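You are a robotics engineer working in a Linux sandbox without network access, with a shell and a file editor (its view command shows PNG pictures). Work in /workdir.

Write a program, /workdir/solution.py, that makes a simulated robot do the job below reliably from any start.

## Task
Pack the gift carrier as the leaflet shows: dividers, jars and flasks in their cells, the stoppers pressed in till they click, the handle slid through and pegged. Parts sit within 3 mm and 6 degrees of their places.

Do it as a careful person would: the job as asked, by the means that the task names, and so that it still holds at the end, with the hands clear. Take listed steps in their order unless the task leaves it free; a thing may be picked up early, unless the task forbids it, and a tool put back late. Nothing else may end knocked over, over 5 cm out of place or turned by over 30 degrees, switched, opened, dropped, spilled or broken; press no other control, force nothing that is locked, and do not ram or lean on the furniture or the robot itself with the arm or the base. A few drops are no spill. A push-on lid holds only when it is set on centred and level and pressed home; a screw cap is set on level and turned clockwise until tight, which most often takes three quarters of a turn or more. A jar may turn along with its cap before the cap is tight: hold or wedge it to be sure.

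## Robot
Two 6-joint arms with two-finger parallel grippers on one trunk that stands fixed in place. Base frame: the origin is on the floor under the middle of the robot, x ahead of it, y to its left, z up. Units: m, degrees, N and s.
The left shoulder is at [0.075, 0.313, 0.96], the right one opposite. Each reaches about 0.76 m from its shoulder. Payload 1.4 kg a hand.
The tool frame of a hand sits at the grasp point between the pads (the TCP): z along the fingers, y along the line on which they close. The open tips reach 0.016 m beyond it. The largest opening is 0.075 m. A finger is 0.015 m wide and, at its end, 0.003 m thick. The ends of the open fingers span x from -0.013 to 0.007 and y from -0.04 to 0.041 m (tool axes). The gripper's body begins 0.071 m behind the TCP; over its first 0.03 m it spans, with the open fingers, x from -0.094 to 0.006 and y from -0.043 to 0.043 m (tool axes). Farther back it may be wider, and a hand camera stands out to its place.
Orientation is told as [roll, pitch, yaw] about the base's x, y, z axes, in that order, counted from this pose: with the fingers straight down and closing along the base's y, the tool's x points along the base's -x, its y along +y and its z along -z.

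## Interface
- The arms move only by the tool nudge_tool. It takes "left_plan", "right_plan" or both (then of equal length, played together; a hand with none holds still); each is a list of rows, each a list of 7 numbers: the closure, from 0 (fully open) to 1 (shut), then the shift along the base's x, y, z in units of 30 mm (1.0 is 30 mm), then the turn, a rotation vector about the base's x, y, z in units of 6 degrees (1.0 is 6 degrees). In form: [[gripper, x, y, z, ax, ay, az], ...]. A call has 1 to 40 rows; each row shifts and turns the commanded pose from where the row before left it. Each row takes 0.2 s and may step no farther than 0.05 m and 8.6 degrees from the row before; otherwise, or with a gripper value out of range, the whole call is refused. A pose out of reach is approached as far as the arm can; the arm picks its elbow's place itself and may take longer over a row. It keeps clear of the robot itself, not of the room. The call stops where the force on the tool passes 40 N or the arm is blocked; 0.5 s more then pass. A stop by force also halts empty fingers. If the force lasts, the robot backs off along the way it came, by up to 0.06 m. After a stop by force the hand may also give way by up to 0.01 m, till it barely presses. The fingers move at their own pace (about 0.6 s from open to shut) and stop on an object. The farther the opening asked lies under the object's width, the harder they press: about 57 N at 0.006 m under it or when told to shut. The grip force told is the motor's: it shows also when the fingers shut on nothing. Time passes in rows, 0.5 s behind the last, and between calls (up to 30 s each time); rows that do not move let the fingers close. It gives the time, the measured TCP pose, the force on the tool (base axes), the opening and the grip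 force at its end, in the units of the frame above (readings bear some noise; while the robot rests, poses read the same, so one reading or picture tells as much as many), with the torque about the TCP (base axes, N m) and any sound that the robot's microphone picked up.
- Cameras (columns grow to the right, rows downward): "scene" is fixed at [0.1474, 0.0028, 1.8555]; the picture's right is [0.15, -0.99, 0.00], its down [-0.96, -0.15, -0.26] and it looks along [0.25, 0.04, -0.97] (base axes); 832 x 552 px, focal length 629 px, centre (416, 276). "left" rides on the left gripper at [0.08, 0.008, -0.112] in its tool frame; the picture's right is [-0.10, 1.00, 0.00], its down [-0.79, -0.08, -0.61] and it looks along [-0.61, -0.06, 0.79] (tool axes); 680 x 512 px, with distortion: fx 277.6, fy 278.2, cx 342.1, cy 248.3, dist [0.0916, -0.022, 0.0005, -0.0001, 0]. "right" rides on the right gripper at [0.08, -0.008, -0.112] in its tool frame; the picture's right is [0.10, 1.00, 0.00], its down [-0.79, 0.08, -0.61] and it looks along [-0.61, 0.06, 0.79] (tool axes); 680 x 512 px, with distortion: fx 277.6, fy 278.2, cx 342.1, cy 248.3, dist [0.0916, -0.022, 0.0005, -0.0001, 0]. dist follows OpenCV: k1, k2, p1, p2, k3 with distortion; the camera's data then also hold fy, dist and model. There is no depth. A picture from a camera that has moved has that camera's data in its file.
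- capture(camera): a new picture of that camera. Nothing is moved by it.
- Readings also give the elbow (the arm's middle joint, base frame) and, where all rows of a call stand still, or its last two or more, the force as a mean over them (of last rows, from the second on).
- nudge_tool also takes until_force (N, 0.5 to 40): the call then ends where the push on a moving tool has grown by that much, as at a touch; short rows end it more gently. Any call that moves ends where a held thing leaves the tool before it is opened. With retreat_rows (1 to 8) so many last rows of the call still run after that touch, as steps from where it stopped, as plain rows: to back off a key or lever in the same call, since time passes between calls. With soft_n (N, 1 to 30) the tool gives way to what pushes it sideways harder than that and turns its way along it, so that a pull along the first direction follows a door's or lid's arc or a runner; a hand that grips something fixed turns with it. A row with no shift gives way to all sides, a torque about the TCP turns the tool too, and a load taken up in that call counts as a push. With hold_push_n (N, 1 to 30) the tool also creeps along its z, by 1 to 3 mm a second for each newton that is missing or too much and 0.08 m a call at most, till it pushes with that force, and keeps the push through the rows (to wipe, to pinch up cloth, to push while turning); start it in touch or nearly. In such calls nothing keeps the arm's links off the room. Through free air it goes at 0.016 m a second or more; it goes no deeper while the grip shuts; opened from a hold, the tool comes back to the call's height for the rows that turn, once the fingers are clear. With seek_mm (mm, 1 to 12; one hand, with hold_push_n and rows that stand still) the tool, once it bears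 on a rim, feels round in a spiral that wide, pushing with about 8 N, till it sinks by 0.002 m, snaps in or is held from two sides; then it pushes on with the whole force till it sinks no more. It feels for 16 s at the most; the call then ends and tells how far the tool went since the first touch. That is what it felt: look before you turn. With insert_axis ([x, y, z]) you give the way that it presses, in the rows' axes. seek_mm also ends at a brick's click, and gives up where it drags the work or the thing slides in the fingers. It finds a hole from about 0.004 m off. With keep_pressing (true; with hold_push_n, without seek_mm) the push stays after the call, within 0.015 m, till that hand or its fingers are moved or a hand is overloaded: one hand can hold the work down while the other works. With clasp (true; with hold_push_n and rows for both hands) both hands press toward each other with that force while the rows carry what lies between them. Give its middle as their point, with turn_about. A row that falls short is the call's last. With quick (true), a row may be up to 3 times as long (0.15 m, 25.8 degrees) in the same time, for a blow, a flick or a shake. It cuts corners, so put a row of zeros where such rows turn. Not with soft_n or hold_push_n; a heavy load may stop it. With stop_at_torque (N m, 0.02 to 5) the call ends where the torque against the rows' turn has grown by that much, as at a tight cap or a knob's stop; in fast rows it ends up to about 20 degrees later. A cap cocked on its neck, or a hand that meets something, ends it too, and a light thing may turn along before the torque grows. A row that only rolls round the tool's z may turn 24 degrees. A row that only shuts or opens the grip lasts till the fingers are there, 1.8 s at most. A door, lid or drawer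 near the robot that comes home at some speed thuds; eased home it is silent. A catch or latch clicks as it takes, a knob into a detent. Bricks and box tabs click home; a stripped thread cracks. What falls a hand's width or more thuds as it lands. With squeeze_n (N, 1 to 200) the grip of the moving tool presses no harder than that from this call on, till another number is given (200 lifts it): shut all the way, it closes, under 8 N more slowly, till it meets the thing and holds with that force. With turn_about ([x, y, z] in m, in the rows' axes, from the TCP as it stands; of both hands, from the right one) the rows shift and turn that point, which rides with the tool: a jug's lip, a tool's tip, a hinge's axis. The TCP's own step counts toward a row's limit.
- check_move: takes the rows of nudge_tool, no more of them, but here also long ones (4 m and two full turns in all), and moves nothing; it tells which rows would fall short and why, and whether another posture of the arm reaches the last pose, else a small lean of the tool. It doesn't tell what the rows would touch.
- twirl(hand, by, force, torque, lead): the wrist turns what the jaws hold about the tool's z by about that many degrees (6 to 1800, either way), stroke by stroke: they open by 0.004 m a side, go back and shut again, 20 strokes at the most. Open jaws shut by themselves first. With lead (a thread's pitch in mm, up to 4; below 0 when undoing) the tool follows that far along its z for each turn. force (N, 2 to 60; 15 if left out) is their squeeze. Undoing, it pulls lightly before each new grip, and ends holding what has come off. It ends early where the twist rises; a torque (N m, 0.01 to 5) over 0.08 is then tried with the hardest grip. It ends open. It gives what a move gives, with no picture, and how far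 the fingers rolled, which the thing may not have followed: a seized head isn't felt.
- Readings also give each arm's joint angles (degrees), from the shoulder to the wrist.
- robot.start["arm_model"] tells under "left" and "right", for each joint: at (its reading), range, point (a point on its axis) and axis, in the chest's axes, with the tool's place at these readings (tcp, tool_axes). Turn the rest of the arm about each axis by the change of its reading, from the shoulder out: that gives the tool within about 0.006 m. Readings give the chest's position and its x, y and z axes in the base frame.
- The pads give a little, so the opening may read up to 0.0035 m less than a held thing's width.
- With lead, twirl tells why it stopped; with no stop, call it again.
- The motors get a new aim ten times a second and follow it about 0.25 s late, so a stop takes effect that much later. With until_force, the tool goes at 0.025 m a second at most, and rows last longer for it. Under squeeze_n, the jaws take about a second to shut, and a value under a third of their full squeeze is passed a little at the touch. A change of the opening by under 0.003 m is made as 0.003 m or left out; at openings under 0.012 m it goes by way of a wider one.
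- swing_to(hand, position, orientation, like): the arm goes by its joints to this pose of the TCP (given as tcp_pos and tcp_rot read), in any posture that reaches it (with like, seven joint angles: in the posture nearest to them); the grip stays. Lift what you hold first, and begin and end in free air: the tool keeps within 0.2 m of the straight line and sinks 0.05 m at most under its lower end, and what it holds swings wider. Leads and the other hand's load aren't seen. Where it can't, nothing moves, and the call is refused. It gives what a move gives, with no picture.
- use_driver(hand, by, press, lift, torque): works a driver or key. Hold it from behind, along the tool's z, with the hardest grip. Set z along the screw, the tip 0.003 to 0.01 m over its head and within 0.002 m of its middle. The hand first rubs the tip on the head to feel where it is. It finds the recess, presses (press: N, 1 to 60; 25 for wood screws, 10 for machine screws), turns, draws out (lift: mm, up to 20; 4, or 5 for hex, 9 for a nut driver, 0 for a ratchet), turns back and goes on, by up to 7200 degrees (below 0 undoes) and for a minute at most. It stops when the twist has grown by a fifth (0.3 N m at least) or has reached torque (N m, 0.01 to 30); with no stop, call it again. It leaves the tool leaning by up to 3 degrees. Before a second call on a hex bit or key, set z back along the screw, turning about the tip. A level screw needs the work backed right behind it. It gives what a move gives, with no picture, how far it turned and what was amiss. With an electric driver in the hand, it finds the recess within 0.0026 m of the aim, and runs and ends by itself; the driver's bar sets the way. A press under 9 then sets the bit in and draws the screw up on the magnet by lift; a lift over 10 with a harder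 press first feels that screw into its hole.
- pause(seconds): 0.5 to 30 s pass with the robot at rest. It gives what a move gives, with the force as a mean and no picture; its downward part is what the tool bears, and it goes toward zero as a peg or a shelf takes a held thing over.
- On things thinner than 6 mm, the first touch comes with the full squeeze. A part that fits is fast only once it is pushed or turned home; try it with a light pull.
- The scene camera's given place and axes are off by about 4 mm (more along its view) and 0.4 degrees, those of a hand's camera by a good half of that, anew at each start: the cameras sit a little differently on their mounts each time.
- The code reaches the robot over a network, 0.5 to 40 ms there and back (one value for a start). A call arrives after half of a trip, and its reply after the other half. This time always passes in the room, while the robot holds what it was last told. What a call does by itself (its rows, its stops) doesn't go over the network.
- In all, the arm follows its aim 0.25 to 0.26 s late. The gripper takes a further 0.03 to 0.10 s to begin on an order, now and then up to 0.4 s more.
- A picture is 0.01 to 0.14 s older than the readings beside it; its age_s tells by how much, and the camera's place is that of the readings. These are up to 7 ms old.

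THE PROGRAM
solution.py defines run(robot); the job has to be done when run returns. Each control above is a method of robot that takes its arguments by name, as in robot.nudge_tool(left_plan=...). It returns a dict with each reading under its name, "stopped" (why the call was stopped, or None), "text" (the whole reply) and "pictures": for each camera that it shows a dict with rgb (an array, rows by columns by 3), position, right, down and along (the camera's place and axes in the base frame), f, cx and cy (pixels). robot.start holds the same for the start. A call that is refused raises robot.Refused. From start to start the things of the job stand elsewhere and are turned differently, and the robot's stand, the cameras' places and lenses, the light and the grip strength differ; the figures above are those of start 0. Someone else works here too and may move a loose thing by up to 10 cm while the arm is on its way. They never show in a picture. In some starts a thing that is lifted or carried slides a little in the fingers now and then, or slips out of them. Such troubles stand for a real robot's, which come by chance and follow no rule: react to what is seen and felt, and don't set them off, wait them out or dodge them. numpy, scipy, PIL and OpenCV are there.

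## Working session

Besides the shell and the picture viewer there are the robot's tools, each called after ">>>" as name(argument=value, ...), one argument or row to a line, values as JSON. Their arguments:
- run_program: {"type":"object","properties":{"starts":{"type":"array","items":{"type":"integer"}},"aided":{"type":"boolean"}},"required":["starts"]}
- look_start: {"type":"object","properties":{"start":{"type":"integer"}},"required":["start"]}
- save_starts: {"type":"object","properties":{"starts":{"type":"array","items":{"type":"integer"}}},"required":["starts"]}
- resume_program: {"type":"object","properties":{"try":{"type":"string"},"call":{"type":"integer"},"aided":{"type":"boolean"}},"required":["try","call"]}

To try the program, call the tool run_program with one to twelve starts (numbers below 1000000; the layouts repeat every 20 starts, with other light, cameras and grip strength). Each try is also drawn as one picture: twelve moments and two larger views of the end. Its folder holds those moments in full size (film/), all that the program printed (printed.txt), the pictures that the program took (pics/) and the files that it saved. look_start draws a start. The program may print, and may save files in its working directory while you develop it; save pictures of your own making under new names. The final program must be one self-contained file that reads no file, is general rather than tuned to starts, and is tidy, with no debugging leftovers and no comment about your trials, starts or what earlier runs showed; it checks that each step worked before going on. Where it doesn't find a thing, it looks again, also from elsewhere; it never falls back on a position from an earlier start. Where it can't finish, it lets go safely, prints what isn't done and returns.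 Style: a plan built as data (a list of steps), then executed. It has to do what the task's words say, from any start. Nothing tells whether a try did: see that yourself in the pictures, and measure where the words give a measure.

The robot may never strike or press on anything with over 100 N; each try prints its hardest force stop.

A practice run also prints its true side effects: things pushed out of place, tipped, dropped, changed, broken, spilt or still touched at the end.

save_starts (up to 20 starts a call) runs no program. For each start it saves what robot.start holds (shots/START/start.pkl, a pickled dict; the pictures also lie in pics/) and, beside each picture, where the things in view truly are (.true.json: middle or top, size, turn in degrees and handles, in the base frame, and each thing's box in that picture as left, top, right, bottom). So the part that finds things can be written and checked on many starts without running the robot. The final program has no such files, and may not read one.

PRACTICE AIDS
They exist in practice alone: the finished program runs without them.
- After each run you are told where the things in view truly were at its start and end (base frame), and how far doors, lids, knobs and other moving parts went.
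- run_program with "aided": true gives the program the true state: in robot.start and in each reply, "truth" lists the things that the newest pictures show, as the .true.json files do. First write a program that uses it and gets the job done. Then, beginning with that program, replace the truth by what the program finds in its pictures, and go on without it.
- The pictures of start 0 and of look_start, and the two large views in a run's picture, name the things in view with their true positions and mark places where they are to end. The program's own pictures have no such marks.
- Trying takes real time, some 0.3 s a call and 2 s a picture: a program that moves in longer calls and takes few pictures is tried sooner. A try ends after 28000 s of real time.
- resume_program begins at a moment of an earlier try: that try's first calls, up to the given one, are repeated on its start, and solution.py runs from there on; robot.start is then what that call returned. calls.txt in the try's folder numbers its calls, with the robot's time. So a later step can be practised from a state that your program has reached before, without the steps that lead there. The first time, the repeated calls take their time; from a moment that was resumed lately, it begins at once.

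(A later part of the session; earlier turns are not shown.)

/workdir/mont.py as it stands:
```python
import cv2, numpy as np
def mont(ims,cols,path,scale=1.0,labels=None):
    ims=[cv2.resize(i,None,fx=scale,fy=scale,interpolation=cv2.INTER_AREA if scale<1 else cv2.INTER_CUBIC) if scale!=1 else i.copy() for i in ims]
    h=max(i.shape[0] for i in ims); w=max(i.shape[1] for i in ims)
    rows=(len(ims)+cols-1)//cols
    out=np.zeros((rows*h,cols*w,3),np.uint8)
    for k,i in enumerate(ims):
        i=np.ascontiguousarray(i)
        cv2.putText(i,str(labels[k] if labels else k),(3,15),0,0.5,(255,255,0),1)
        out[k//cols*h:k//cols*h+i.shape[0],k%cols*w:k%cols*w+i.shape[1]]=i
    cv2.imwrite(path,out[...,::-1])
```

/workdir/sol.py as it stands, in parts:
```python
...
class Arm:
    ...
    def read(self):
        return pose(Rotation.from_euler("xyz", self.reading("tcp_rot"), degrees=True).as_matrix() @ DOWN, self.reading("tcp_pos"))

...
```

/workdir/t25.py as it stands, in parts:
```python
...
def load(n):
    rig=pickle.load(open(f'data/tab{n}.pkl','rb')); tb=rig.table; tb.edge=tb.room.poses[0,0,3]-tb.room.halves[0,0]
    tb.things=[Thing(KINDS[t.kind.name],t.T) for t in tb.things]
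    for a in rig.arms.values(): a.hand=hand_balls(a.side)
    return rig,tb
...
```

```bash
cd /workdir && for s in 140 141 145 154 157 147; do echo "== $s"; grep -E "pick|opening|TROUBLE|send|^ *[0-9]+ (done|NOT)" runs/060_start$s/dev.txt | cut -c1-170; done
```

```text
== 140
  51 done -2 t 98 real 156 
  51  pick carrier left at 503.1 104.9 846.1 up 1.00 grip -64.5 -67.6 46.0 lean -0 tilt 0 cost 0.2 play 7.5
  63    opening 7.7 56.4
  68 done -1 t 149 real 176 
  69  pick long divider right at 601.3 -204.4 797.9 up 1.00 grip -49.9 0.0 50.0 lean -7 tilt 12 cost 2.5 play 7.5
  81    opening 2.0 57.0
 112 done 0 t 212 real 225 mine -0.3 -0.4 0.3 | true 0.0 0.0 0.5 tilt 0
 112  pick short divider right at 503.2 -210.8 797.5 up 1.00 grip -28.6 0.0 50.0 lean -21 tilt 21 cost 0.6 play 7.5
 124    opening 2.0 57.0
 159 done 1 t 273 real 272 mine -0.9 -0.7 0.9 | true -0.5 -0.4 0.5 tilt 0
 159  pick short divider right at 552.0 -207.6 797.8 up 1.00 grip 27.4 0.0 50.0 lean -21 tilt 21 cost 0.7 play 7.5
 171    opening 2.0 56.7
 213 done 2 t 338 real 321 mine -0.2 -1.3 0.9 | true -0.5 -0.6 0.5 tilt 0
== 141
  50 done -2 t 100 real 154 
  50  pick carrier left at 494.2 45.2 846.3 up 1.00 grip -64.5 -67.6 46.0 lean -0 tilt 0 cost 0.3 play 7.5
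  62    opening 7.6 53.0
  67 done -1 t 152 real 175 
  68  pick long divider right at 604.2 -246.4 797.7 up 1.00 grip -49.9 0.0 50.0 lean -7 tilt 12 cost 3.1 play 7.5
  80    opening 2.3 53.5
 111 done 0 t 217 real 221 mine -0.2 -0.1 0.1 | true 1.0 -0.1 0.5 tilt 0
 111  pick short divider right at 506.3 -255.4 797.7 up 1.00 grip -38.2 0.0 50.0 lean -14 tilt 14 cost 0.7 play 7.5
 123    opening 2.3 53.1
 151 done 1 t 271 real 260 mine -1.0 -0.2 0.2 | true 0.4 -0.3 0.5 tilt 0
 151  pick short divider right at 554.2 -250.9 797.7 up 1.00 grip -37.9 0.0 50.0 lean -7 tilt 9 cost 1.6 play 7.5
 163    opening 2.3 52.9
 191 done 2 t 327 real 300 mine 0.3 -0.3 0.1 | true 0.5 -0.7 0.5 tilt 0
== 145
  51 done -2 t 100 real 151 
  51  pick carrier left at 487.7 -54.9 846.3 up 1.00 grip 0.5 -67.6 46.1 lean -10 tilt 10 cost 0.3 play 7.5
  63    opening 7.6 55.1
  68 done -1 t 152 real 173 
  69  pick long divider right at 600.2 -371.3 798.1 up 1.00 grip -49.5 0.0 50.0 lean -0 tilt 10 cost 2.4 play 7.5
  81    opening 2.1 55.1
 112 done 0 t 216 real 220 mine 0.7 0.1 0.1 | true -0.0 -0.0 0.5 tilt 0
 112  pick short divider right at 502.3 -360.1 798.2 up 1.00 grip -37.9 0.0 50.0 lean -7 tilt 7 cost 0.4 play 7.5
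 124    opening 2.1 55.4
 152 done 1 t 272 real 261 mine -0.6 -0.9 -0.4 | true -0.5 -0.6 0.5 tilt 0
 152  pick short divider right at 550.3 -365.6 798.2 up 1.00 grip 28.1 0.0 50.0 lean -7 tilt 7 cost 0.8 play 7.5
 164    opening 2.1 55.2
 192 done 2 t 327 real 298 mine 0.3 -0.4 0.5 | true 0.5 0.6 0.5 tilt 0
== 154
  51 done -2 t 100 real 133 
  51  pick carrier left at 516.3 -14.8 846.2 up 1.00 grip 0.5 -67.6 46.2 lean -20 tilt 20 cost 0.3 play 7.5
  63    opening 7.8 51.0
  68 done -1 t 156 real 156 
  69  pick long divider right at 591.1 -293.6 797.7 up 1.00 grip -49.9 0.0 50.0 lean -7 tilt 12 cost 2.4 play 7.5
  81    opening 2.0 51.4
 112 done 0 t 218 real 200 mine -1.0 -0.3 0.3 | true 0.0 0.0 0.5 tilt 0
 112  pick short divider right at 492.8 -290.7 797.9 up 1.00 grip -37.9 0.0 50.0 lean -7 tilt 7 cost 0.4 play 7.5
 124    opening 2.0 50.8
 152 done 1 t 271 real 239 mine -0.5 0.1 -0.0 | true -0.5 0.4 0.5 tilt 0
 152  pick short divider right at 541.0 -292.1 797.8 up 1.00 grip 37.8 0.0 50.0 lean -14 tilt 14 cost 0.6 play 7.5
 164    opening 2.0 51.1
 199 done 2 t 333 real 281 mine -0.2 -0.5 0.2 | true -0.5 0.6 0.5 tilt 0
== 157
  51 done -2 t 99 real 136 
  51  pick carrier left at 468.4 138.9 846.4 up 1.00 grip -64.5 -67.6 46.0 lean -0 tilt 0 cost 0.3 play 7.5
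  63    opening 7.8 53.1
  68 done -1 t 149 real 156 
  69  pick long divider right at 599.4 -143.3 798.2 up 1.00 grip -51.2 0.0 53.9 lean -14 tilt 17 cost 2.5 play 7.5
  81    opening 2.1 52.5
 112 done 0 t 211 real 201 mine -0.6 -0.2 0.2 | true 0.0 0.0 0.5 tilt 0
 113  pick short divider left at 501.2 -148.5 797.9 up 1.00 grip -39.6 0.0 49.6 lean -42 tilt 42 cost 1.7 play 7.5
 125    opening 2.1 52.9
 153 done 1 t 271 real 240 mine 0.4 -0.4 0.9 | true 0.5 0.0 0.5 tilt 0
 154  pick short divider right at 549.5 -145.9 798.1 up 1.00 grip -28.6 0.0 50.0 lean -21 tilt 21 cost 0.8 play 7.5
 166    opening 2.1 52.9
 194 NOT done 2 t 330 real 278 mine -1.5 -1.3 1.7 | true -0.5 -0.0 2.5 tilt 2
 195  pick short divider left at 411.1 99.2 796.9 up 1.00 grip -37.9 0.0 50.0 lean -7 tilt 8 cost 0.2 play 7.5
 207    opening 2.1 53.0
 231 done 2 t 380 real 309 mine 0.3 0.9 -1.1 | true -0.5 -0.0 0.5 tilt 0
== 147
  51 done -2 t 99 real 150 
  51  pick carrier left at 504.1 -61.6 846.4 up 1.00 grip 0.5 -67.6 46.2 lean -20 tilt 20 cost 0.4 play 7.5
  63    opening 7.7 57.6
  68 done -1 t 152 real 172 
  69  pick long divider right at 592.7 -348.4 797.9 up 1.00 grip -49.9 0.0 50.0 lean -7 tilt 9 cost 1.6 play 7.5
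  81    opening 2.1 58.3
 112 done 0 t 217 real 220 mine 0.1 -0.3 0.1 | true 0.0 0.0 0.5 tilt 0
 112  pick short divider right at 494.6 -354.9 798.2 up 1.00 grip -37.9 0.0 50.0 lean -7 tilt 7 cost 0.3 play 7.5
 124    opening 2.1 57.5
 152 done 1 t 269 real 257 mine -1.3 -0.0 0.1 | true 0.5 -0.1 0.5 tilt 0
 152  pick short divider right at 542.9 -351.7 798.0 up 1.00 grip -37.9 0.0 50.0 lean -7 tilt 7 cost 0.4 play 7.5
 164    opening 2.1 57.9
 192 done 2 t 324 real 296 mine -1.2 -0.7 0.5 | true -0.5 0.1 0.5 tilt 0
```

```bash
cd /workdir && ls src v | head -80; cat src/j_find*
```

```text
src:
a_base.py
b_chain.py
c_view.py
d_shape.py
e_parts.py
f_fit.py
g_calib.py
h_arm.py
i_rig.py
j_find.py
k_plan.py
l_sight.py
m_skill.py
n_job.py

v:
D.pkl
a.jpg
a.png
b.png
leaf.png
m.png
parts.png
scenes0.png
scenes1.png
scenes2.png
scenes3.png
scenes4.png
x.jpg
# ---------------------------------------------------------------- finding things

CELL = 3 * MM
CLUTTER_HEIGHT = 140
AREA = np.stack(np.meshgrid(np.arange(0.15, 0.78, CELL), np.arange(-0.72, 0.78, CELL), 0.0, indexing="ij"), -1)[:, :, 0]


def cell_of(point):
    return tuple(np.clip(np.round((point[..., :2] - AREA[0, 0, :2]) / CELL).astype(int), 0, np.array(AREA.shape[:2]) - 1).T)


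def likeness(view, pixels, tint):
    """How well the colour at the pixels suits a tint, from 0 to 1."""
    if "tones" not in view.cache:
        lightness, a, b = np.moveaxis(lab_image(view), -1, 0)
        hue, chroma, light = np.arctan2(b, a) / np.float32(DEG), np.hypot(a, b), lightness + 16
        wood = (np.abs(hue - WOOD[0]) < WOOD[1]) & (chroma > 25) & (view.free > 0)
        usual = [np.percentile(tone[wood], share) if wood.sum() > 500 else default
                 for tone, share, default in ((hue, 50, WOOD[0]), (light, 80, 78), (chroma / light, 30, 0.45))]
        view.cache["tones"] = np.dstack([hue - usual[0] + WOOD[0], light / usual[1], chroma / light / usual[2]]).astype(np.float32)
    off = (sample(view.cache["tones"], np.round(pixels))[..., :len(tint) // 2] - tint[::2]) / tint[1::2]
    return np.exp(-0.5 * dot(off, off))


def tint_map(views, tint, points):
    """How well the views agree that a tint is at each of the points; the nearer a view, the more it counts."""
    total, count = 0.0, 0.3
    for view in views:
        pixels = view.project(points)
        sight = view.T[:3, 3] - points
        weight = sample(view.free, np.round(pixels)) * np.maximum(sight[..., 2], 0) * view.focal[0] / 1000 / dot(sight, sight)
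        total, count = total + weight * likeness(view, pixels, tint), count + weight
    return np.float32(total / count)


def spots_of(mark, votes, yaws):
    """Where a mark that lies about the origin covers votes and has none round it: how well, the place and the yaw."""
    reach = int(norm(mark.halves).max() / CELL) + 6
    span = np.stack(np.meshgrid(*[np.arange(-reach, reach + 1) * CELL] * 2, 0.0, indexing="ij"), -1)[:, :, 0]
    found = []
    for yaw in yaws * DEG:
        gap = mark.gap(span @ turn(yaw * EZ))
        inside, around = gap < CELL / 2, (gap > CELL) & (gap < 5 * CELL)
        response = cv2.filter2D(votes, -1, np.float32(inside / inside.sum() - around / around.sum()))
        peaks = (response == cv2.dilate(response, np.ones((7, 7)))) & (response > 0.07)
        found += zip(response[peaks], AREA[peaks], itertools.repeat(yaw))
    return found


def find_board(shape, side, views, green):
    """A board is an oblong with the table's green all round it, within reach on its own side of the robot."""
    found = spots_of(Solids(np.eye(4), shape.solids.halves[0], [False]), 1 - green, np.arange(-114, -65, 2))
    found, matches = [spot for spot in found if spot[1][1] * side > 0 and spot[1][0] < 0.62], []
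    while found and len(matches) < 3:
        _, place, yaw = max(found, key=lambda spot: spot[0])
        found = [spot for spot in found if norm(spot[1] - place) > 20 * MM or abs(spot[2] - yaw) > 5 * DEG]
        T = pose(turn(yaw * EZ), place + BOARD * EZ)
        matches.append(fit(shape, T, views, freedom((4, 4, 8), (0.7, 0.7, 1.2)), reaches=(16, 10, 6, 3, 2), seeds=1200))
    if not matches:
        raise Lost("a board is not in sight")
    return max(matches, key=lambda match: match.score)


def best_views(kind, T, views, others, most):
    """The views that show most of a thing, and largest."""
    points = carry(T, kind.probes)
    worth = np.array([in_sight(view, points, others).mean() * view.focal[0] / norm(view.T[:3, 3] - points.mean(axis=0))
                      for view in views])
    return [views[k] for k in np.argsort(-worth)[:most] if worth[k] > 0.2 * worth.max()]


def leeway(kind, T, shift, lift, tilt, yaw):
    """How a thing at rest may differ from pose T: in place, height, tilt and yaw, in millimetres and degrees."""
    ways = freedom((shift, shift, lift), (tilt, tilt, yaw))
    if kind.round:
        ways[3:] -= np.outer(T[:3, 2], T[:3, 2] @ ways[3:])
    ways[:3] += np.cross(T[:3, :3] @ kind.middle, ways[3:].T).T
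    return ways


def has_tint(kind, T, views, others):
    """Whether the views show a kind's colour where its mark would be."""
    points = carry(T, kind.patch)
    weights, values = [], []
    for view in views:
        values.append(likeness(view, view.project(points[in_sight(view, points, others)]), kind.tint_at(T)))
        weights.append(np.full(len(values[-1]), view.focal[0] / norm(view.T[:3, 3] - T[:3, 3])))
    return np.concatenate(weights) @ (np.concatenate(values) - 0.24) > 0


def best_of(kind, poses, views, others):
    """The best match that is reached from some rough poses of one thing."""
    size, shape = kind.radius / MM, kind.shape
    views = best_views(kind, poses[0], views, others, 10)

    def merit(match):
        return match.score * (match.count > 15 * len(views))

    ways = min(2 + size / 8, 7), 1.5, 5 if kind.filled else 150 / size, 12 if kind.round else 3
    rough = [fit(shape, T, views[:5], leeway(kind, T, *ways), others, (14, 10, 6) if size > 30 else (8,)) for T in poses]
    best = max((fit(shape, match.T, views, leeway(kind, match.T, 2, 2, 200 / size, 200 / size), others, (5, 3, 2))
                for match in sorted(rough, key=merit)[-3:]), key=merit) if views else Match(poses[0])
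    if not merit(best) or not has_tint(kind, best.T, views, others):
        return Match(best.T)
    for slid in (0, 0.25, -0.25, 0) * int(best.score < kind.sure + 0.05):
        T = moved(best.T, slid * kind.radius * best.T[:3, 2] * [1, 1, 0])
        best = max(best, fit(shape, T, views, leeway(kind, T, 3, 3, 8, 8), others, (12, 6, 3, 2), 1500), key=merit)
    return best


class Table:
    """The table with its two boards and its clutter, and the things of the job on it."""

    def __init__(self, views, boards, points):
        self.things, self.lost, self.bad_spots, self.berth = [], [], [], np.eye(4)
        self.lay(boards)
        green = tint_map(views, GREEN, AREA + TABLE * EZ) > 0.5
        self.edge, self.end = AREA[np.argmax(green.mean(axis=1) > 0.2), np.argmax(green.mean(axis=0) > 0.2), :2]
        top = (AREA[..., 0] > self.edge) & (AREA[..., 1] > self.end)
        self.near = top & (AREA[..., 0] < max(T[0, 3] for T in boards) + 0.24)
        self.covered = top & ~green & (self.fittings.gap(AREA + (BOARD - 5 * MM) * EZ) > 12 * MM)
        self.tall = points[(points[:, 2] > TABLE + CLUTTER_HEIGHT * MM) & (points[:, 0] > boards[0][0, 3] + 0.15)]
        self.chart()

    def chart(self):
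        """Maps the clutter: what covers the table in large patches from the far or the left side on, and what stands tall there."""
        if self.carrier:
            self.covered &= self.carrier.solids.gap(AREA + TABLE * EZ) > 20 * MM
            self.tall = self.tall[self.carrier.solids.gap(self.tall) > 20 * MM]
        patches = cv2.connectedComponents(cv2.morphologyEx(np.uint8(self.covered), cv2.MORPH_OPEN, np.ones((23, 23))))[1]
        clutter = np.isin(patches, np.r_[patches[-1], patches[:, -1]]) & (patches > 0)
        self.room = box((self.edge / MM, 2000), (self.end / MM, 2000), (0, TABLE / MM))
        for column in range(0, AREA.shape[1] - 6, 7):
            taken = clutter[:, column:column + 7].any(axis=1)
            if taken.any():
                x, y = AREA[np.argmax(taken), column, :2] / MM
                self.room += box((x, 1200), (y, y + 21), (TABLE / MM, TABLE / MM + CLUTTER_HEIGHT))
        if len(self.tall) > 10:
            low, high = np.percentile(self.tall / MM, [3, 97], axis=0)
            self.room += box((low[0] - 15, 1200), (low[1] - 50, high[1] + 50), (TABLE / MM, high[2] + 60))
        self.open = self.near & ~clutter & (self.room.gap(AREA + (TABLE + 0.1) * EZ) > 0)

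    def places_for(self, kind):
        """Where a kind may be. The carrier stands on the table itself, and is so large that it can pass for clutter."""
        return self.near & (self.ground < BOARD) if kind.shape is CARRIER else self.open

    def lay(self, boards):
        self.boards = boards
        self.fittings = GLASS_BOARD.solids.at(boards[0]) + CARD_BOARD.solids.at(boards[1])
        self.ground = np.where(self.fittings.gap(AREA + (BOARD - 5 * MM) * EZ) < 0, BOARD, TABLE)

    def follow_boards(self, views):
        """Notes where the boards are now, for they can be pushed."""
        self.lay([fit(shape, T, views, freedom((8, 8, 0), (0, 0, 2)), self.solids(), (24, 12, 6, 3, 2), 1500).T
                  for shape, T in zip((GLASS_BOARD, CARD_BOARD), self.boards)])

    def others(self, *but):
        """All things but these and the small parts that ride on them."""
        return [thing for thing in self.things if thing not in but and not (thing.step and thing.step.on and thing.host in but)]

    def riders(self, thing):
        """The solids of the small parts that ride on a thing."""
        return sum((each.solids for each in self.things if each.host is thing and each.step.on), Solids())

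    def solids(self, *but):
        return sum((thing.solids for thing in self.others(*but)), Solids())

    def screens(self, *but):
        """What may stand in a camera's way."""
        return sum((thing.opaque for thing in self.things if (thing.host if thing.clicked else thing) not in but), self.fittings)

    def of(self, kind):
        return [thing for thing in self.things if thing.kind is kind]

    @property
    def carrier(self):
        return next(iter(self.of(KINDS["carrier"])), None)

    def put(self, thing, T):
        """Notes a thing's new pose; what rides on it moves along."""
        for rider in self.things + self.lost:
            if rider.host is thing:
                self.put(rider, T @ inverse(thing.T) @ rider.T)
        thing.T = T

    def lose(self, thing):
        self.things.remove(thing)
        self.lost.append(thing)
        for rider in [rider for rider in self.things if rider.host is thing]:
            self.lose(rider)

    def regain(self, thing):
        self.lost.remove(thing)
        self.things.append(thing)
        for rider in [rider for rider in self.lost if rider.host is thing]:
            self.regain(rider)

    def found(self, kind, T):
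        """Notes a find, which is the nearest of the lost things of its kind, or else a new one."""
        lost = [thing for thing in self.lost if thing.kind is kind and not thing.host]
        if not lost:
            return self.things.append(Thing(kind, T))
        thing = min(lost, key=lambda each: norm(each.T[:3, 3] - T[:3, 3]))
        self.put(thing, Thing(kind, T).twin_near(thing.T))
        return self.regain(thing)

    def guesses(self, kind, views):
        """Groups of rough poses, one for each berth of a kind and each spot that the colours suggest, the best first."""
        for board, *place in BERTHS.get(kind.name, []):
            yield [self.boards[board] @ pose(p=np.array(place) * MM)]
        views, pieces = [copy.copy(view) for view in views], self.screens().skins(1)[len(self.fittings.poses):]
        for view in views:
            view.cover(view.pieces + pieces)
        found, allowed = [], self.places_for(kind)
        for rest in kind.rests:
            centre = carry(rest, kind.centre[None])[0]
            points = AREA + (self.ground + centre[2])[..., None] * EZ
            maps = [tint_map(views, kind.tint_at(rest), points)]
            if kind.top and rest[2, 2] > 0.9:
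                maps.insert(0, tint_map(views, kind.top, AREA + (self.ground + 2 * kind.middle[2])[..., None] * EZ))
            elif centre[2] < 40 * MM:
                not_green = tint_map(views, ANY_TINT, points) - tint_map(views, GREEN, points)
                maps.append(np.where(self.ground < BOARD, 0.5 * maps[0] + 0.5 * not_green ** 4, 0.5 * maps[0]))
            yaws = np.arange(-180, 0, 4) if not kind.round else np.arange(0, 180, 45 if abs(rest[2, 2]) < 0.9 else 180)
            for votes in maps:
                spots = [spot for spot in spots_of(kind.mark.at(moved(rest, -centre)), votes * allowed, yaws) if allowed[cell_of(spot[1])]]
                found += [(merit + (rank < 2), *spot) for rank, (merit, *spot) in enumerate(sorted(spots, key=lambda spot: -spot[0]))]
        found.sort(key=lambda spot: -spot[0])
        while found:
            _, place, yaw = found[0]
            found = [spot for spot in found if norm(spot[1] - place) > kind.radius / 4 + 6 * MM
                     or not kind.round and abs(np.sin(spot[2] - yaw)) > 0.15]
            heights = {TABLE} if kind.shape is CARRIER else {self.ground[cell_of(place[:2] + step)] for step in circle(15 * MM, 8)}
            yield [kind.put_at(rest, place + height * EZ, each) for height in sorted(heights) for rest in kind.rests
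                   for each in (np.arange(12) * 30 * DEG if kind.round and abs(rest[2, 2]) < 0.9 else [yaw])]

    def fits_in(self, kind, T):
        """Whether a pose keeps clear of what is known, give or take a little."""
        gaps = self.solids().gap(carry(T, kind.core)), self.fittings.gap(carry(T, kind.patch))
        on_table = self.places_for(kind)[cell_of(carry(T, kind.middle[None])[0])] and carry(T, kind.skin)[:, 2].min() > TABLE - 10 * MM
        return on_table and min(np.percentile(gap, 25) for gap in gaps) > -0.5 * MM

    def search(self, kind, views, hints, patience):
        """Adds the things of a kind that are missing, as far as the views show them; they may be at the poses `hints`."""
        wanted, doubtful = CONTENTS.get(kind.name, 1), []
        if len(self.of(kind)) == wanted:
            return
        groups = ([T for T in poses if self.fits_in(kind, T)] for poses in self.guesses(kind, views))
        for poses in itertools.chain(([T] for T in hints), itertools.islice(filter(None, groups), patience + 2 * wanted)):
            match = best_of(kind, poses, views, self.screens())
            if match.score < kind.sure:
                doubtful += [match] * bool(match.score > kind.sure - 0.1)
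            elif self.fits_in(kind, match.T):
                self.found(kind, match.T)
            if len(self.of(kind)) == wanted:
                return
        for match in sorted(doubtful, key=lambda match: -match.score):
            if len(self.of(kind)) < wanted and self.fits_in(kind, match.T):
                self.found(kind, match.T)
```

View /workdir/v/leaf.png

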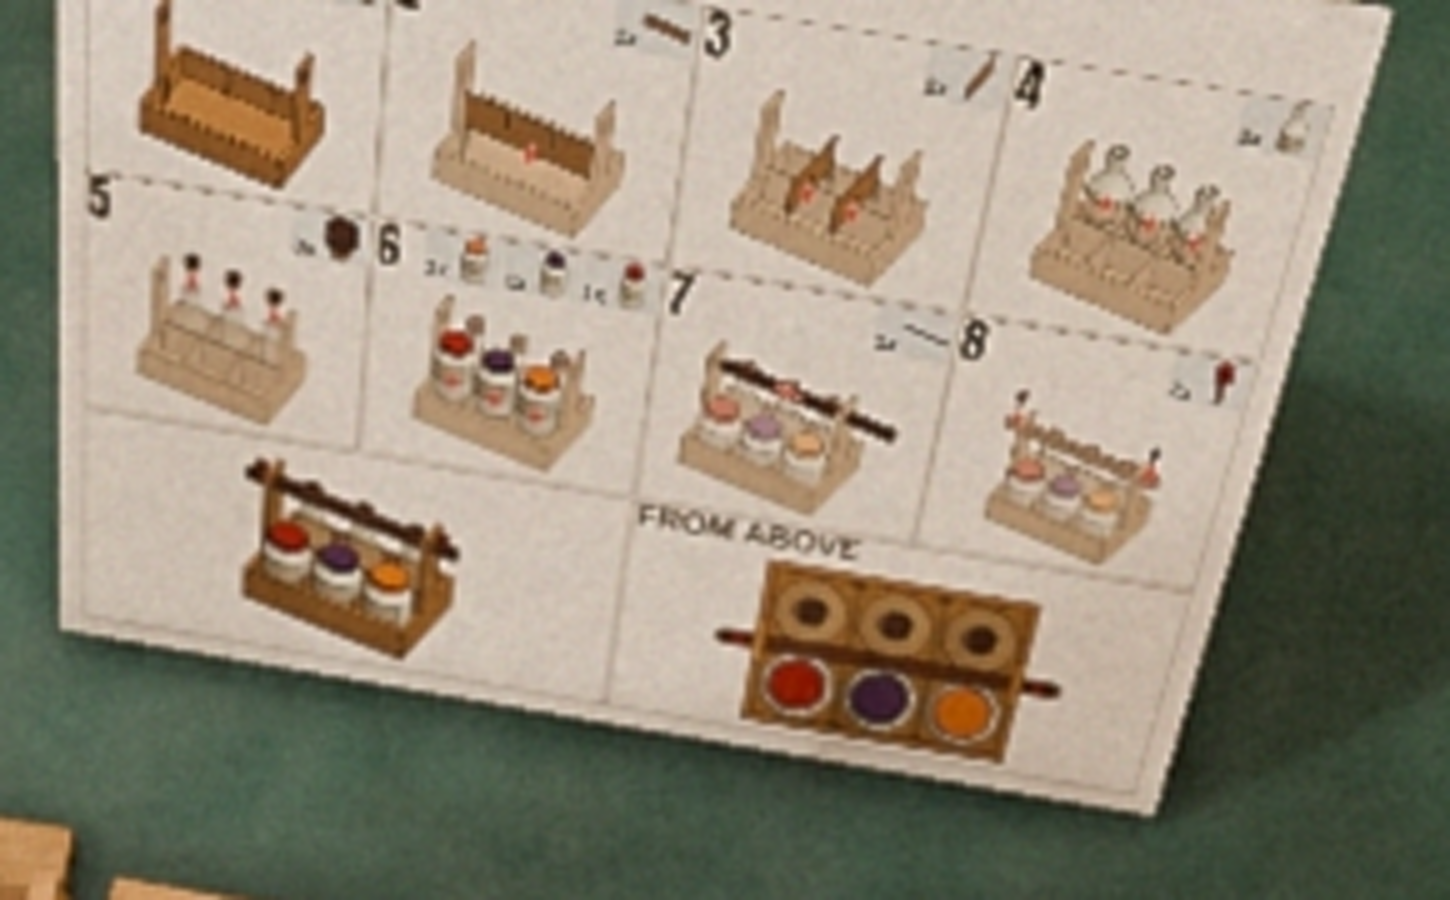

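```bash
cd /workdir && ls runs/056_start131 runs/056_start131/film | head -40; ls runs/056_start131/pics | wc -l; cat pv.py
```

```text
runs/056_start131:
calls.txt
film
film.png
pics
printed.txt
solution.py

runs/056_start131/film:
00_0s.png
01_69s.png
02_148s.png
03_203s.png
04_312s.png
05_482s.png
06_735s.png
07_956s.png
08_1005s.png
09_1050s.png
10_1173s.png
11_1212s.png
396
import sys,glob,cv2
from mont import mont
run=sys.argv[1]; want=[int(a) for a in sys.argv[2].split(',')]; cols=int(sys.argv[3]) if len(sys.argv)>3 else 3; w=int(sys.argv[4]) if len(sys.argv)>4 else 560
fs=[f for f in sorted(glob.glob('runs/%s/pics/*.png'%run),key=lambda f:int(f.split('/')[-1].split('_')[0])) if not f.split('/')[-1].startswith('000')]
caps={int(l.split()[0]):f for l,f in zip([l for l in open('runs/%s/calls.txt'%run) if 'capture' in l],fs)}
ims=[cv2.resize(cv2.imread(caps[c])[...,::-1],(w,w*3//4),interpolation=cv2.INTER_AREA) for c in want]
mont(ims,cols,'v/x.jpg',labels=['%d %s'%(c,caps[c].split('_')[-1][:-4]) for c in want])
```

View /workdir/runs/056_start131/film.png

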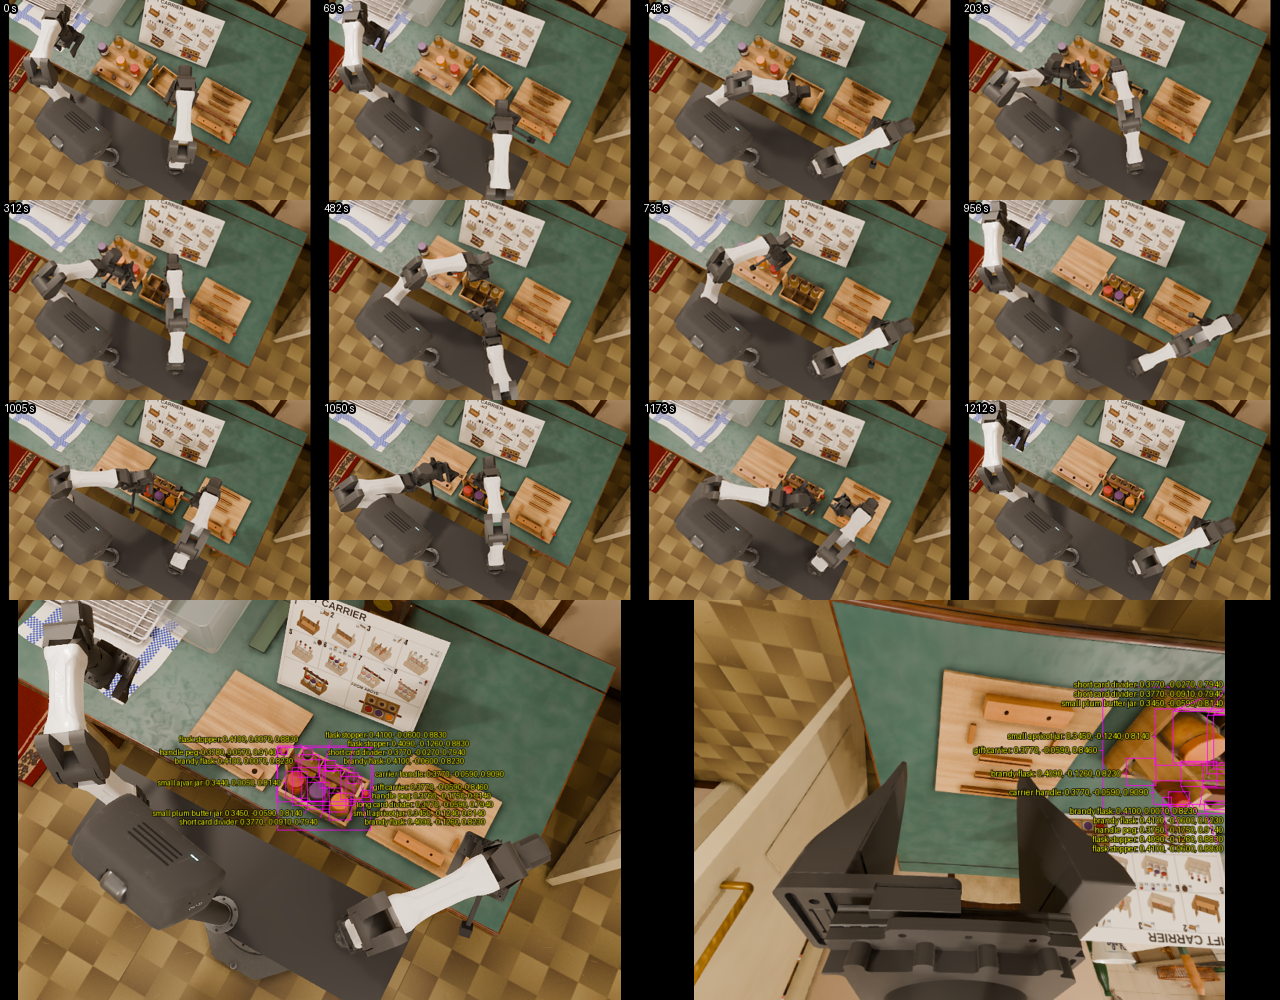

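```bash
cd /workdir && cat > t97.py <<'E'
import glob,json,cv2,numpy as np
fs=sorted(glob.glob('runs/056_start131/pics/*.png'),key=lambda f:int(f.split('/')[-1].split('_')[0]))
print(len(fs), open(fs[5].replace('.png','.json')).read()[:600])
from mont import mont
sel=fs[140:176:3]
mont([cv2.resize(cv2.imread(f)[...,::-1],(453,341)) for f in sel],4,'v/x.jpg',labels=[f.split('/')[-1] for f in sel])
E
python t97.py
```

```text
198 {"position": [0.2738, 0.3132, 1.1394], "right": [-0.7856, -0.6182, 0.0259], "down": [-0.6016, 0.7534, -0.2655], "along": [0.1446, -0.2242, -0.9638], "f": 277.6, "cx": 342.1, "cy": 248.3, "fy": 278.2, "dist": [0.0916, -0.022, 0.0005, -0.0001, 0], "model": "radial", "age_s": 0.093}
```

View /workdir/v/x.jpg

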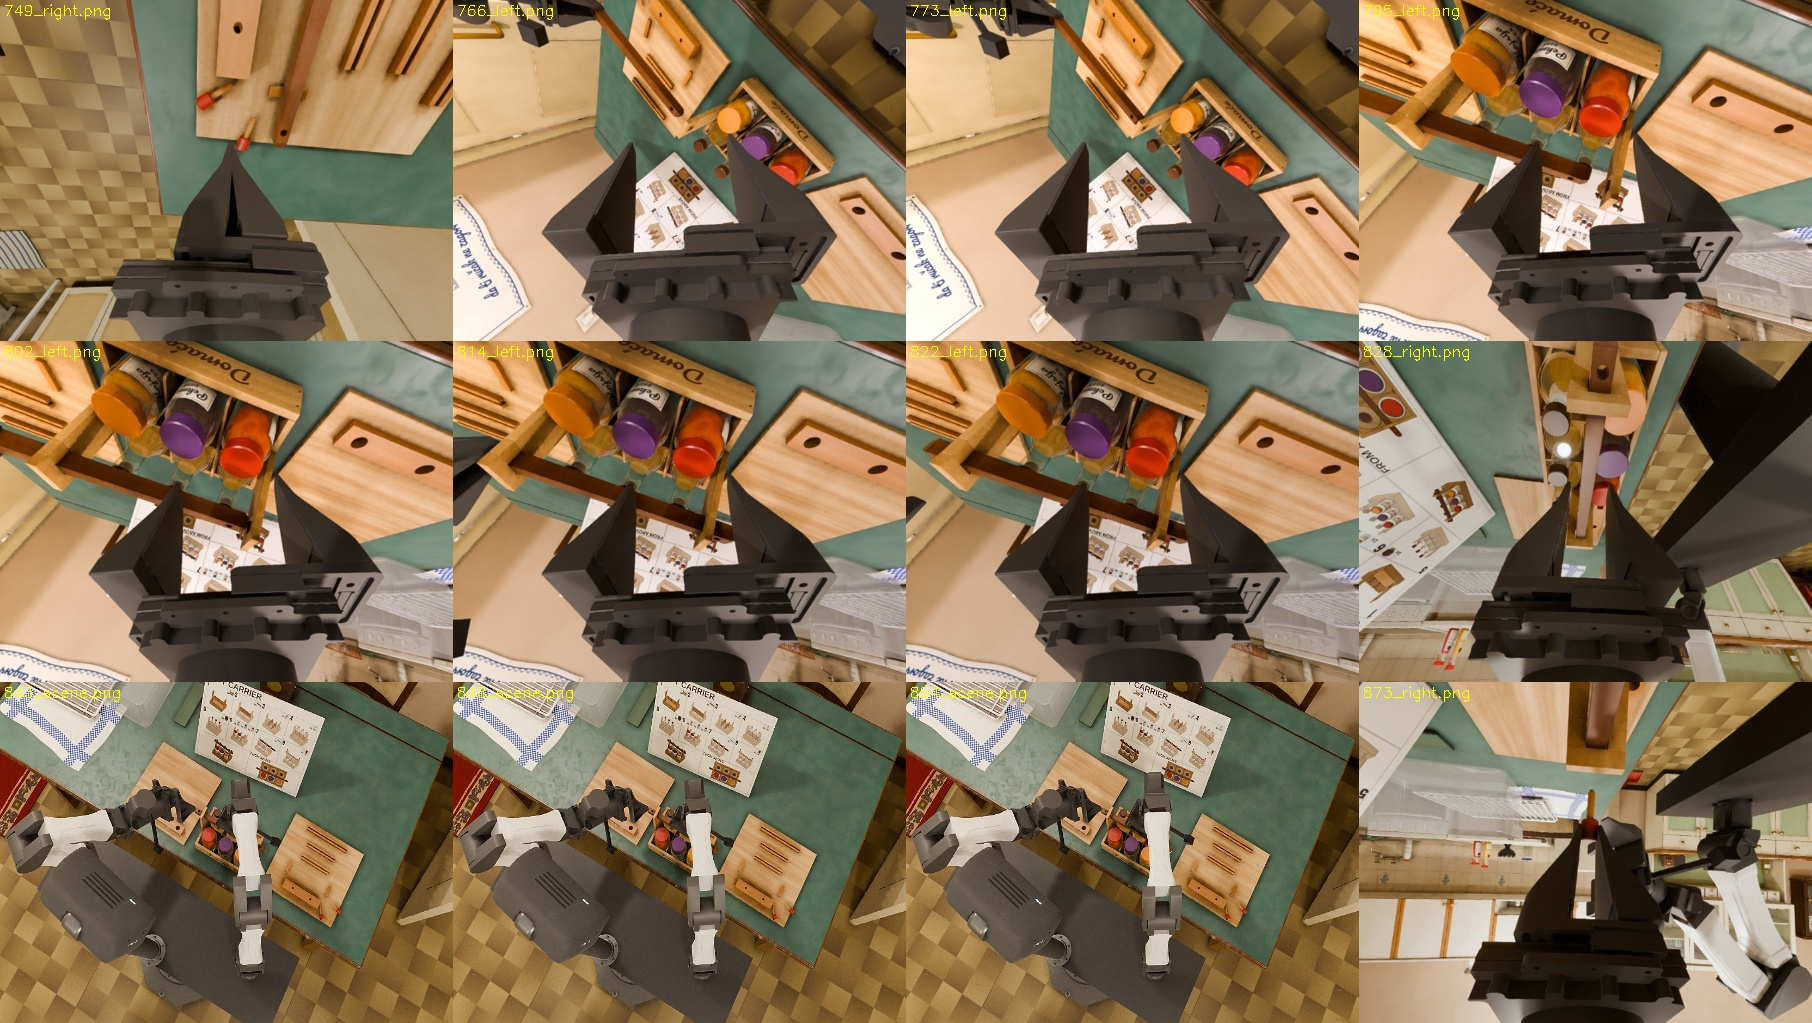

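```bash
cd /workdir && cat > t98.py <<'E'
import glob,json,cv2,numpy as np
best=[]
for run in sorted(glob.glob('runs/056_start13[1-8]')):
    for f in glob.glob(run+'/pics/*.json'):
        if 'scene' in f: continue
        d=json.load(open(f)); p=np.array(d['position']); a=np.array(d['along'])
        if p[0]>0.5 and abs(p[1])<0.25 and a[0]>-0.2: best.append((p[0]+0.1*a[0]-0.3*(p[2]-0.9),f,p.round(2),a.round(2)))
best.sort(key=lambda b:-b[0])
for b in best[:12]: print(b)
from mont import mont
sel=[b[1].replace('.json','.png') for b in best[:12]]
mont([cv2.resize(cv2.imread(f)[...,::-1],(453,341)) for f in sel],4,'v/x.jpg',labels=[f[5:] for f in sel])
E
python t98.py
```

```text
(np.float64(0.5769599999999999), 'runs/056_start137/pics/224_left.json', array([0.58, 0.11, 0.91]), array([ 0.02, -0.98, -0.22]))
(np.float64(0.54932), 'runs/056_start137/pics/139_left.json', array([0.55, 0.09, 0.89]), array([-0.02, -0.98, -0.2 ]))
(np.float64(0.5424199999999999), 'runs/056_start137/pics/226_left.json', array([0.54, 0.06, 0.88]), array([-0.  , -0.98, -0.22]))
(np.float64(0.5220400000000001), 'runs/056_start134/pics/315_left.json', array([0.56, 0.2 , 1.05]), array([ 0.04,  0.08, -1.  ]))
(np.float64(0.5080500000000001), 'runs/056_start137/pics/141_left.json', array([0.51, 0.07, 0.89]), array([-0.03, -0.98, -0.18]))
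(np.float64(0.4945899999999999), 'runs/056_start133/pics/177_left.json', array([0.51, 0.08, 0.93]), array([-0.02, -0.96, -0.27]))
(np.float64(0.46248000000000006), 'runs/056_start134/pics/313_left.json', array([0.51, 0.2 , 1.06]), array([ 0.05,  0.09, -0.99]))
```

View /workdir/v/x.jpg

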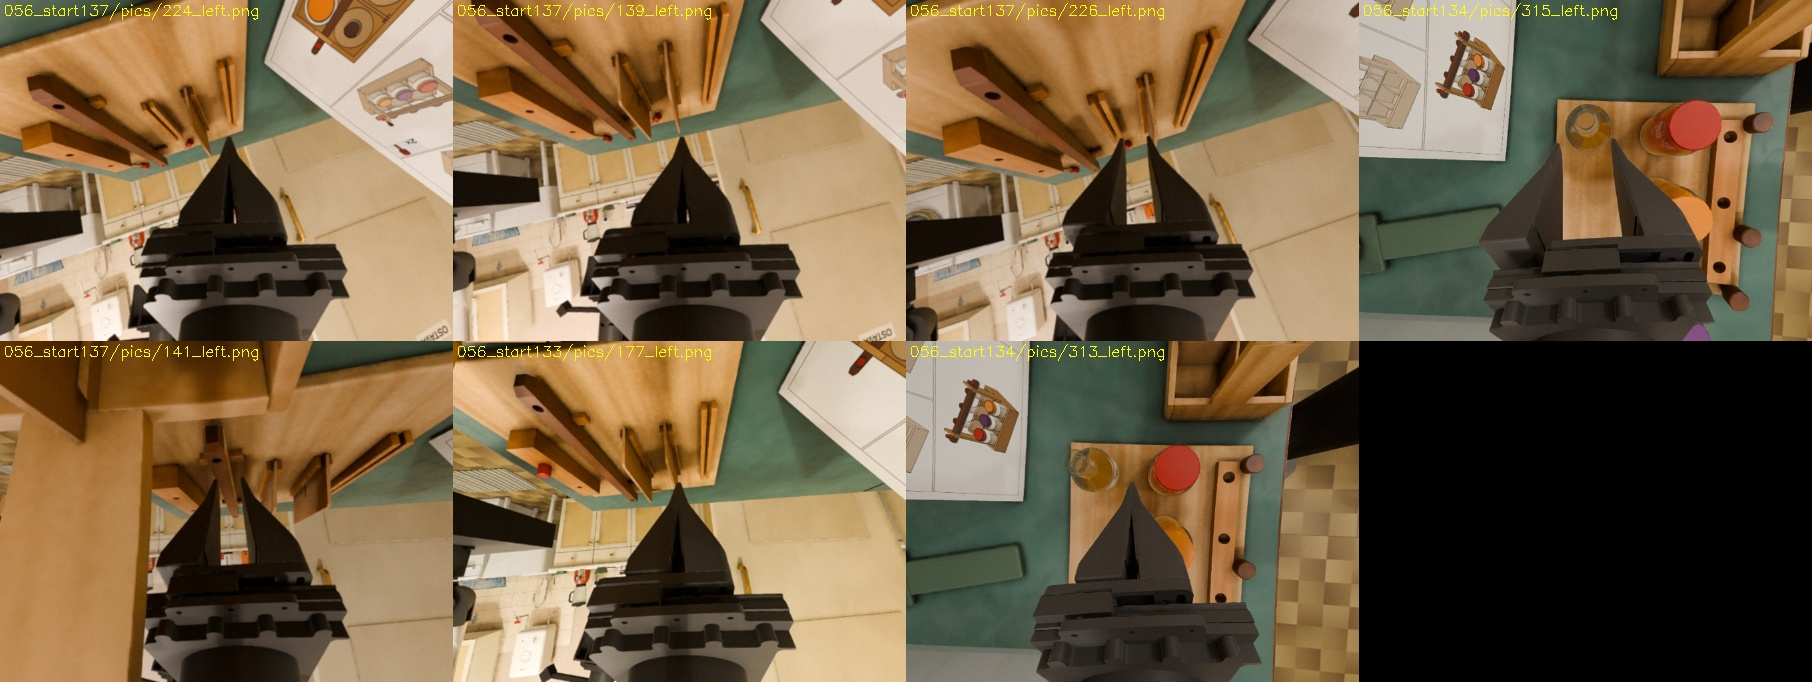

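```bash
cd /workdir && python -c "
import cv2,numpy as np
a=cv2.imread('runs/056_start134/pics/315_left.png')[20:190,100:230]; a=cv2.rotate(a,cv2.ROTATE_90_CLOCKWISE); a=cv2.resize(a,None,fx=5,fy=5,interpolation=cv2.INTER_CUBIC)
b=cv2.imread('runs/056_start137/pics/224_left.png')[60:230,520:680]; b=cv2.rotate(b,cv2.ROTATE_180); b=cv2.resize(b,(650,650),interpolation=cv2.INTER_CUBIC)
cv2.imwrite('v/a.jpg',np.hstack([a,b]))"
```

```text
(no output)
```

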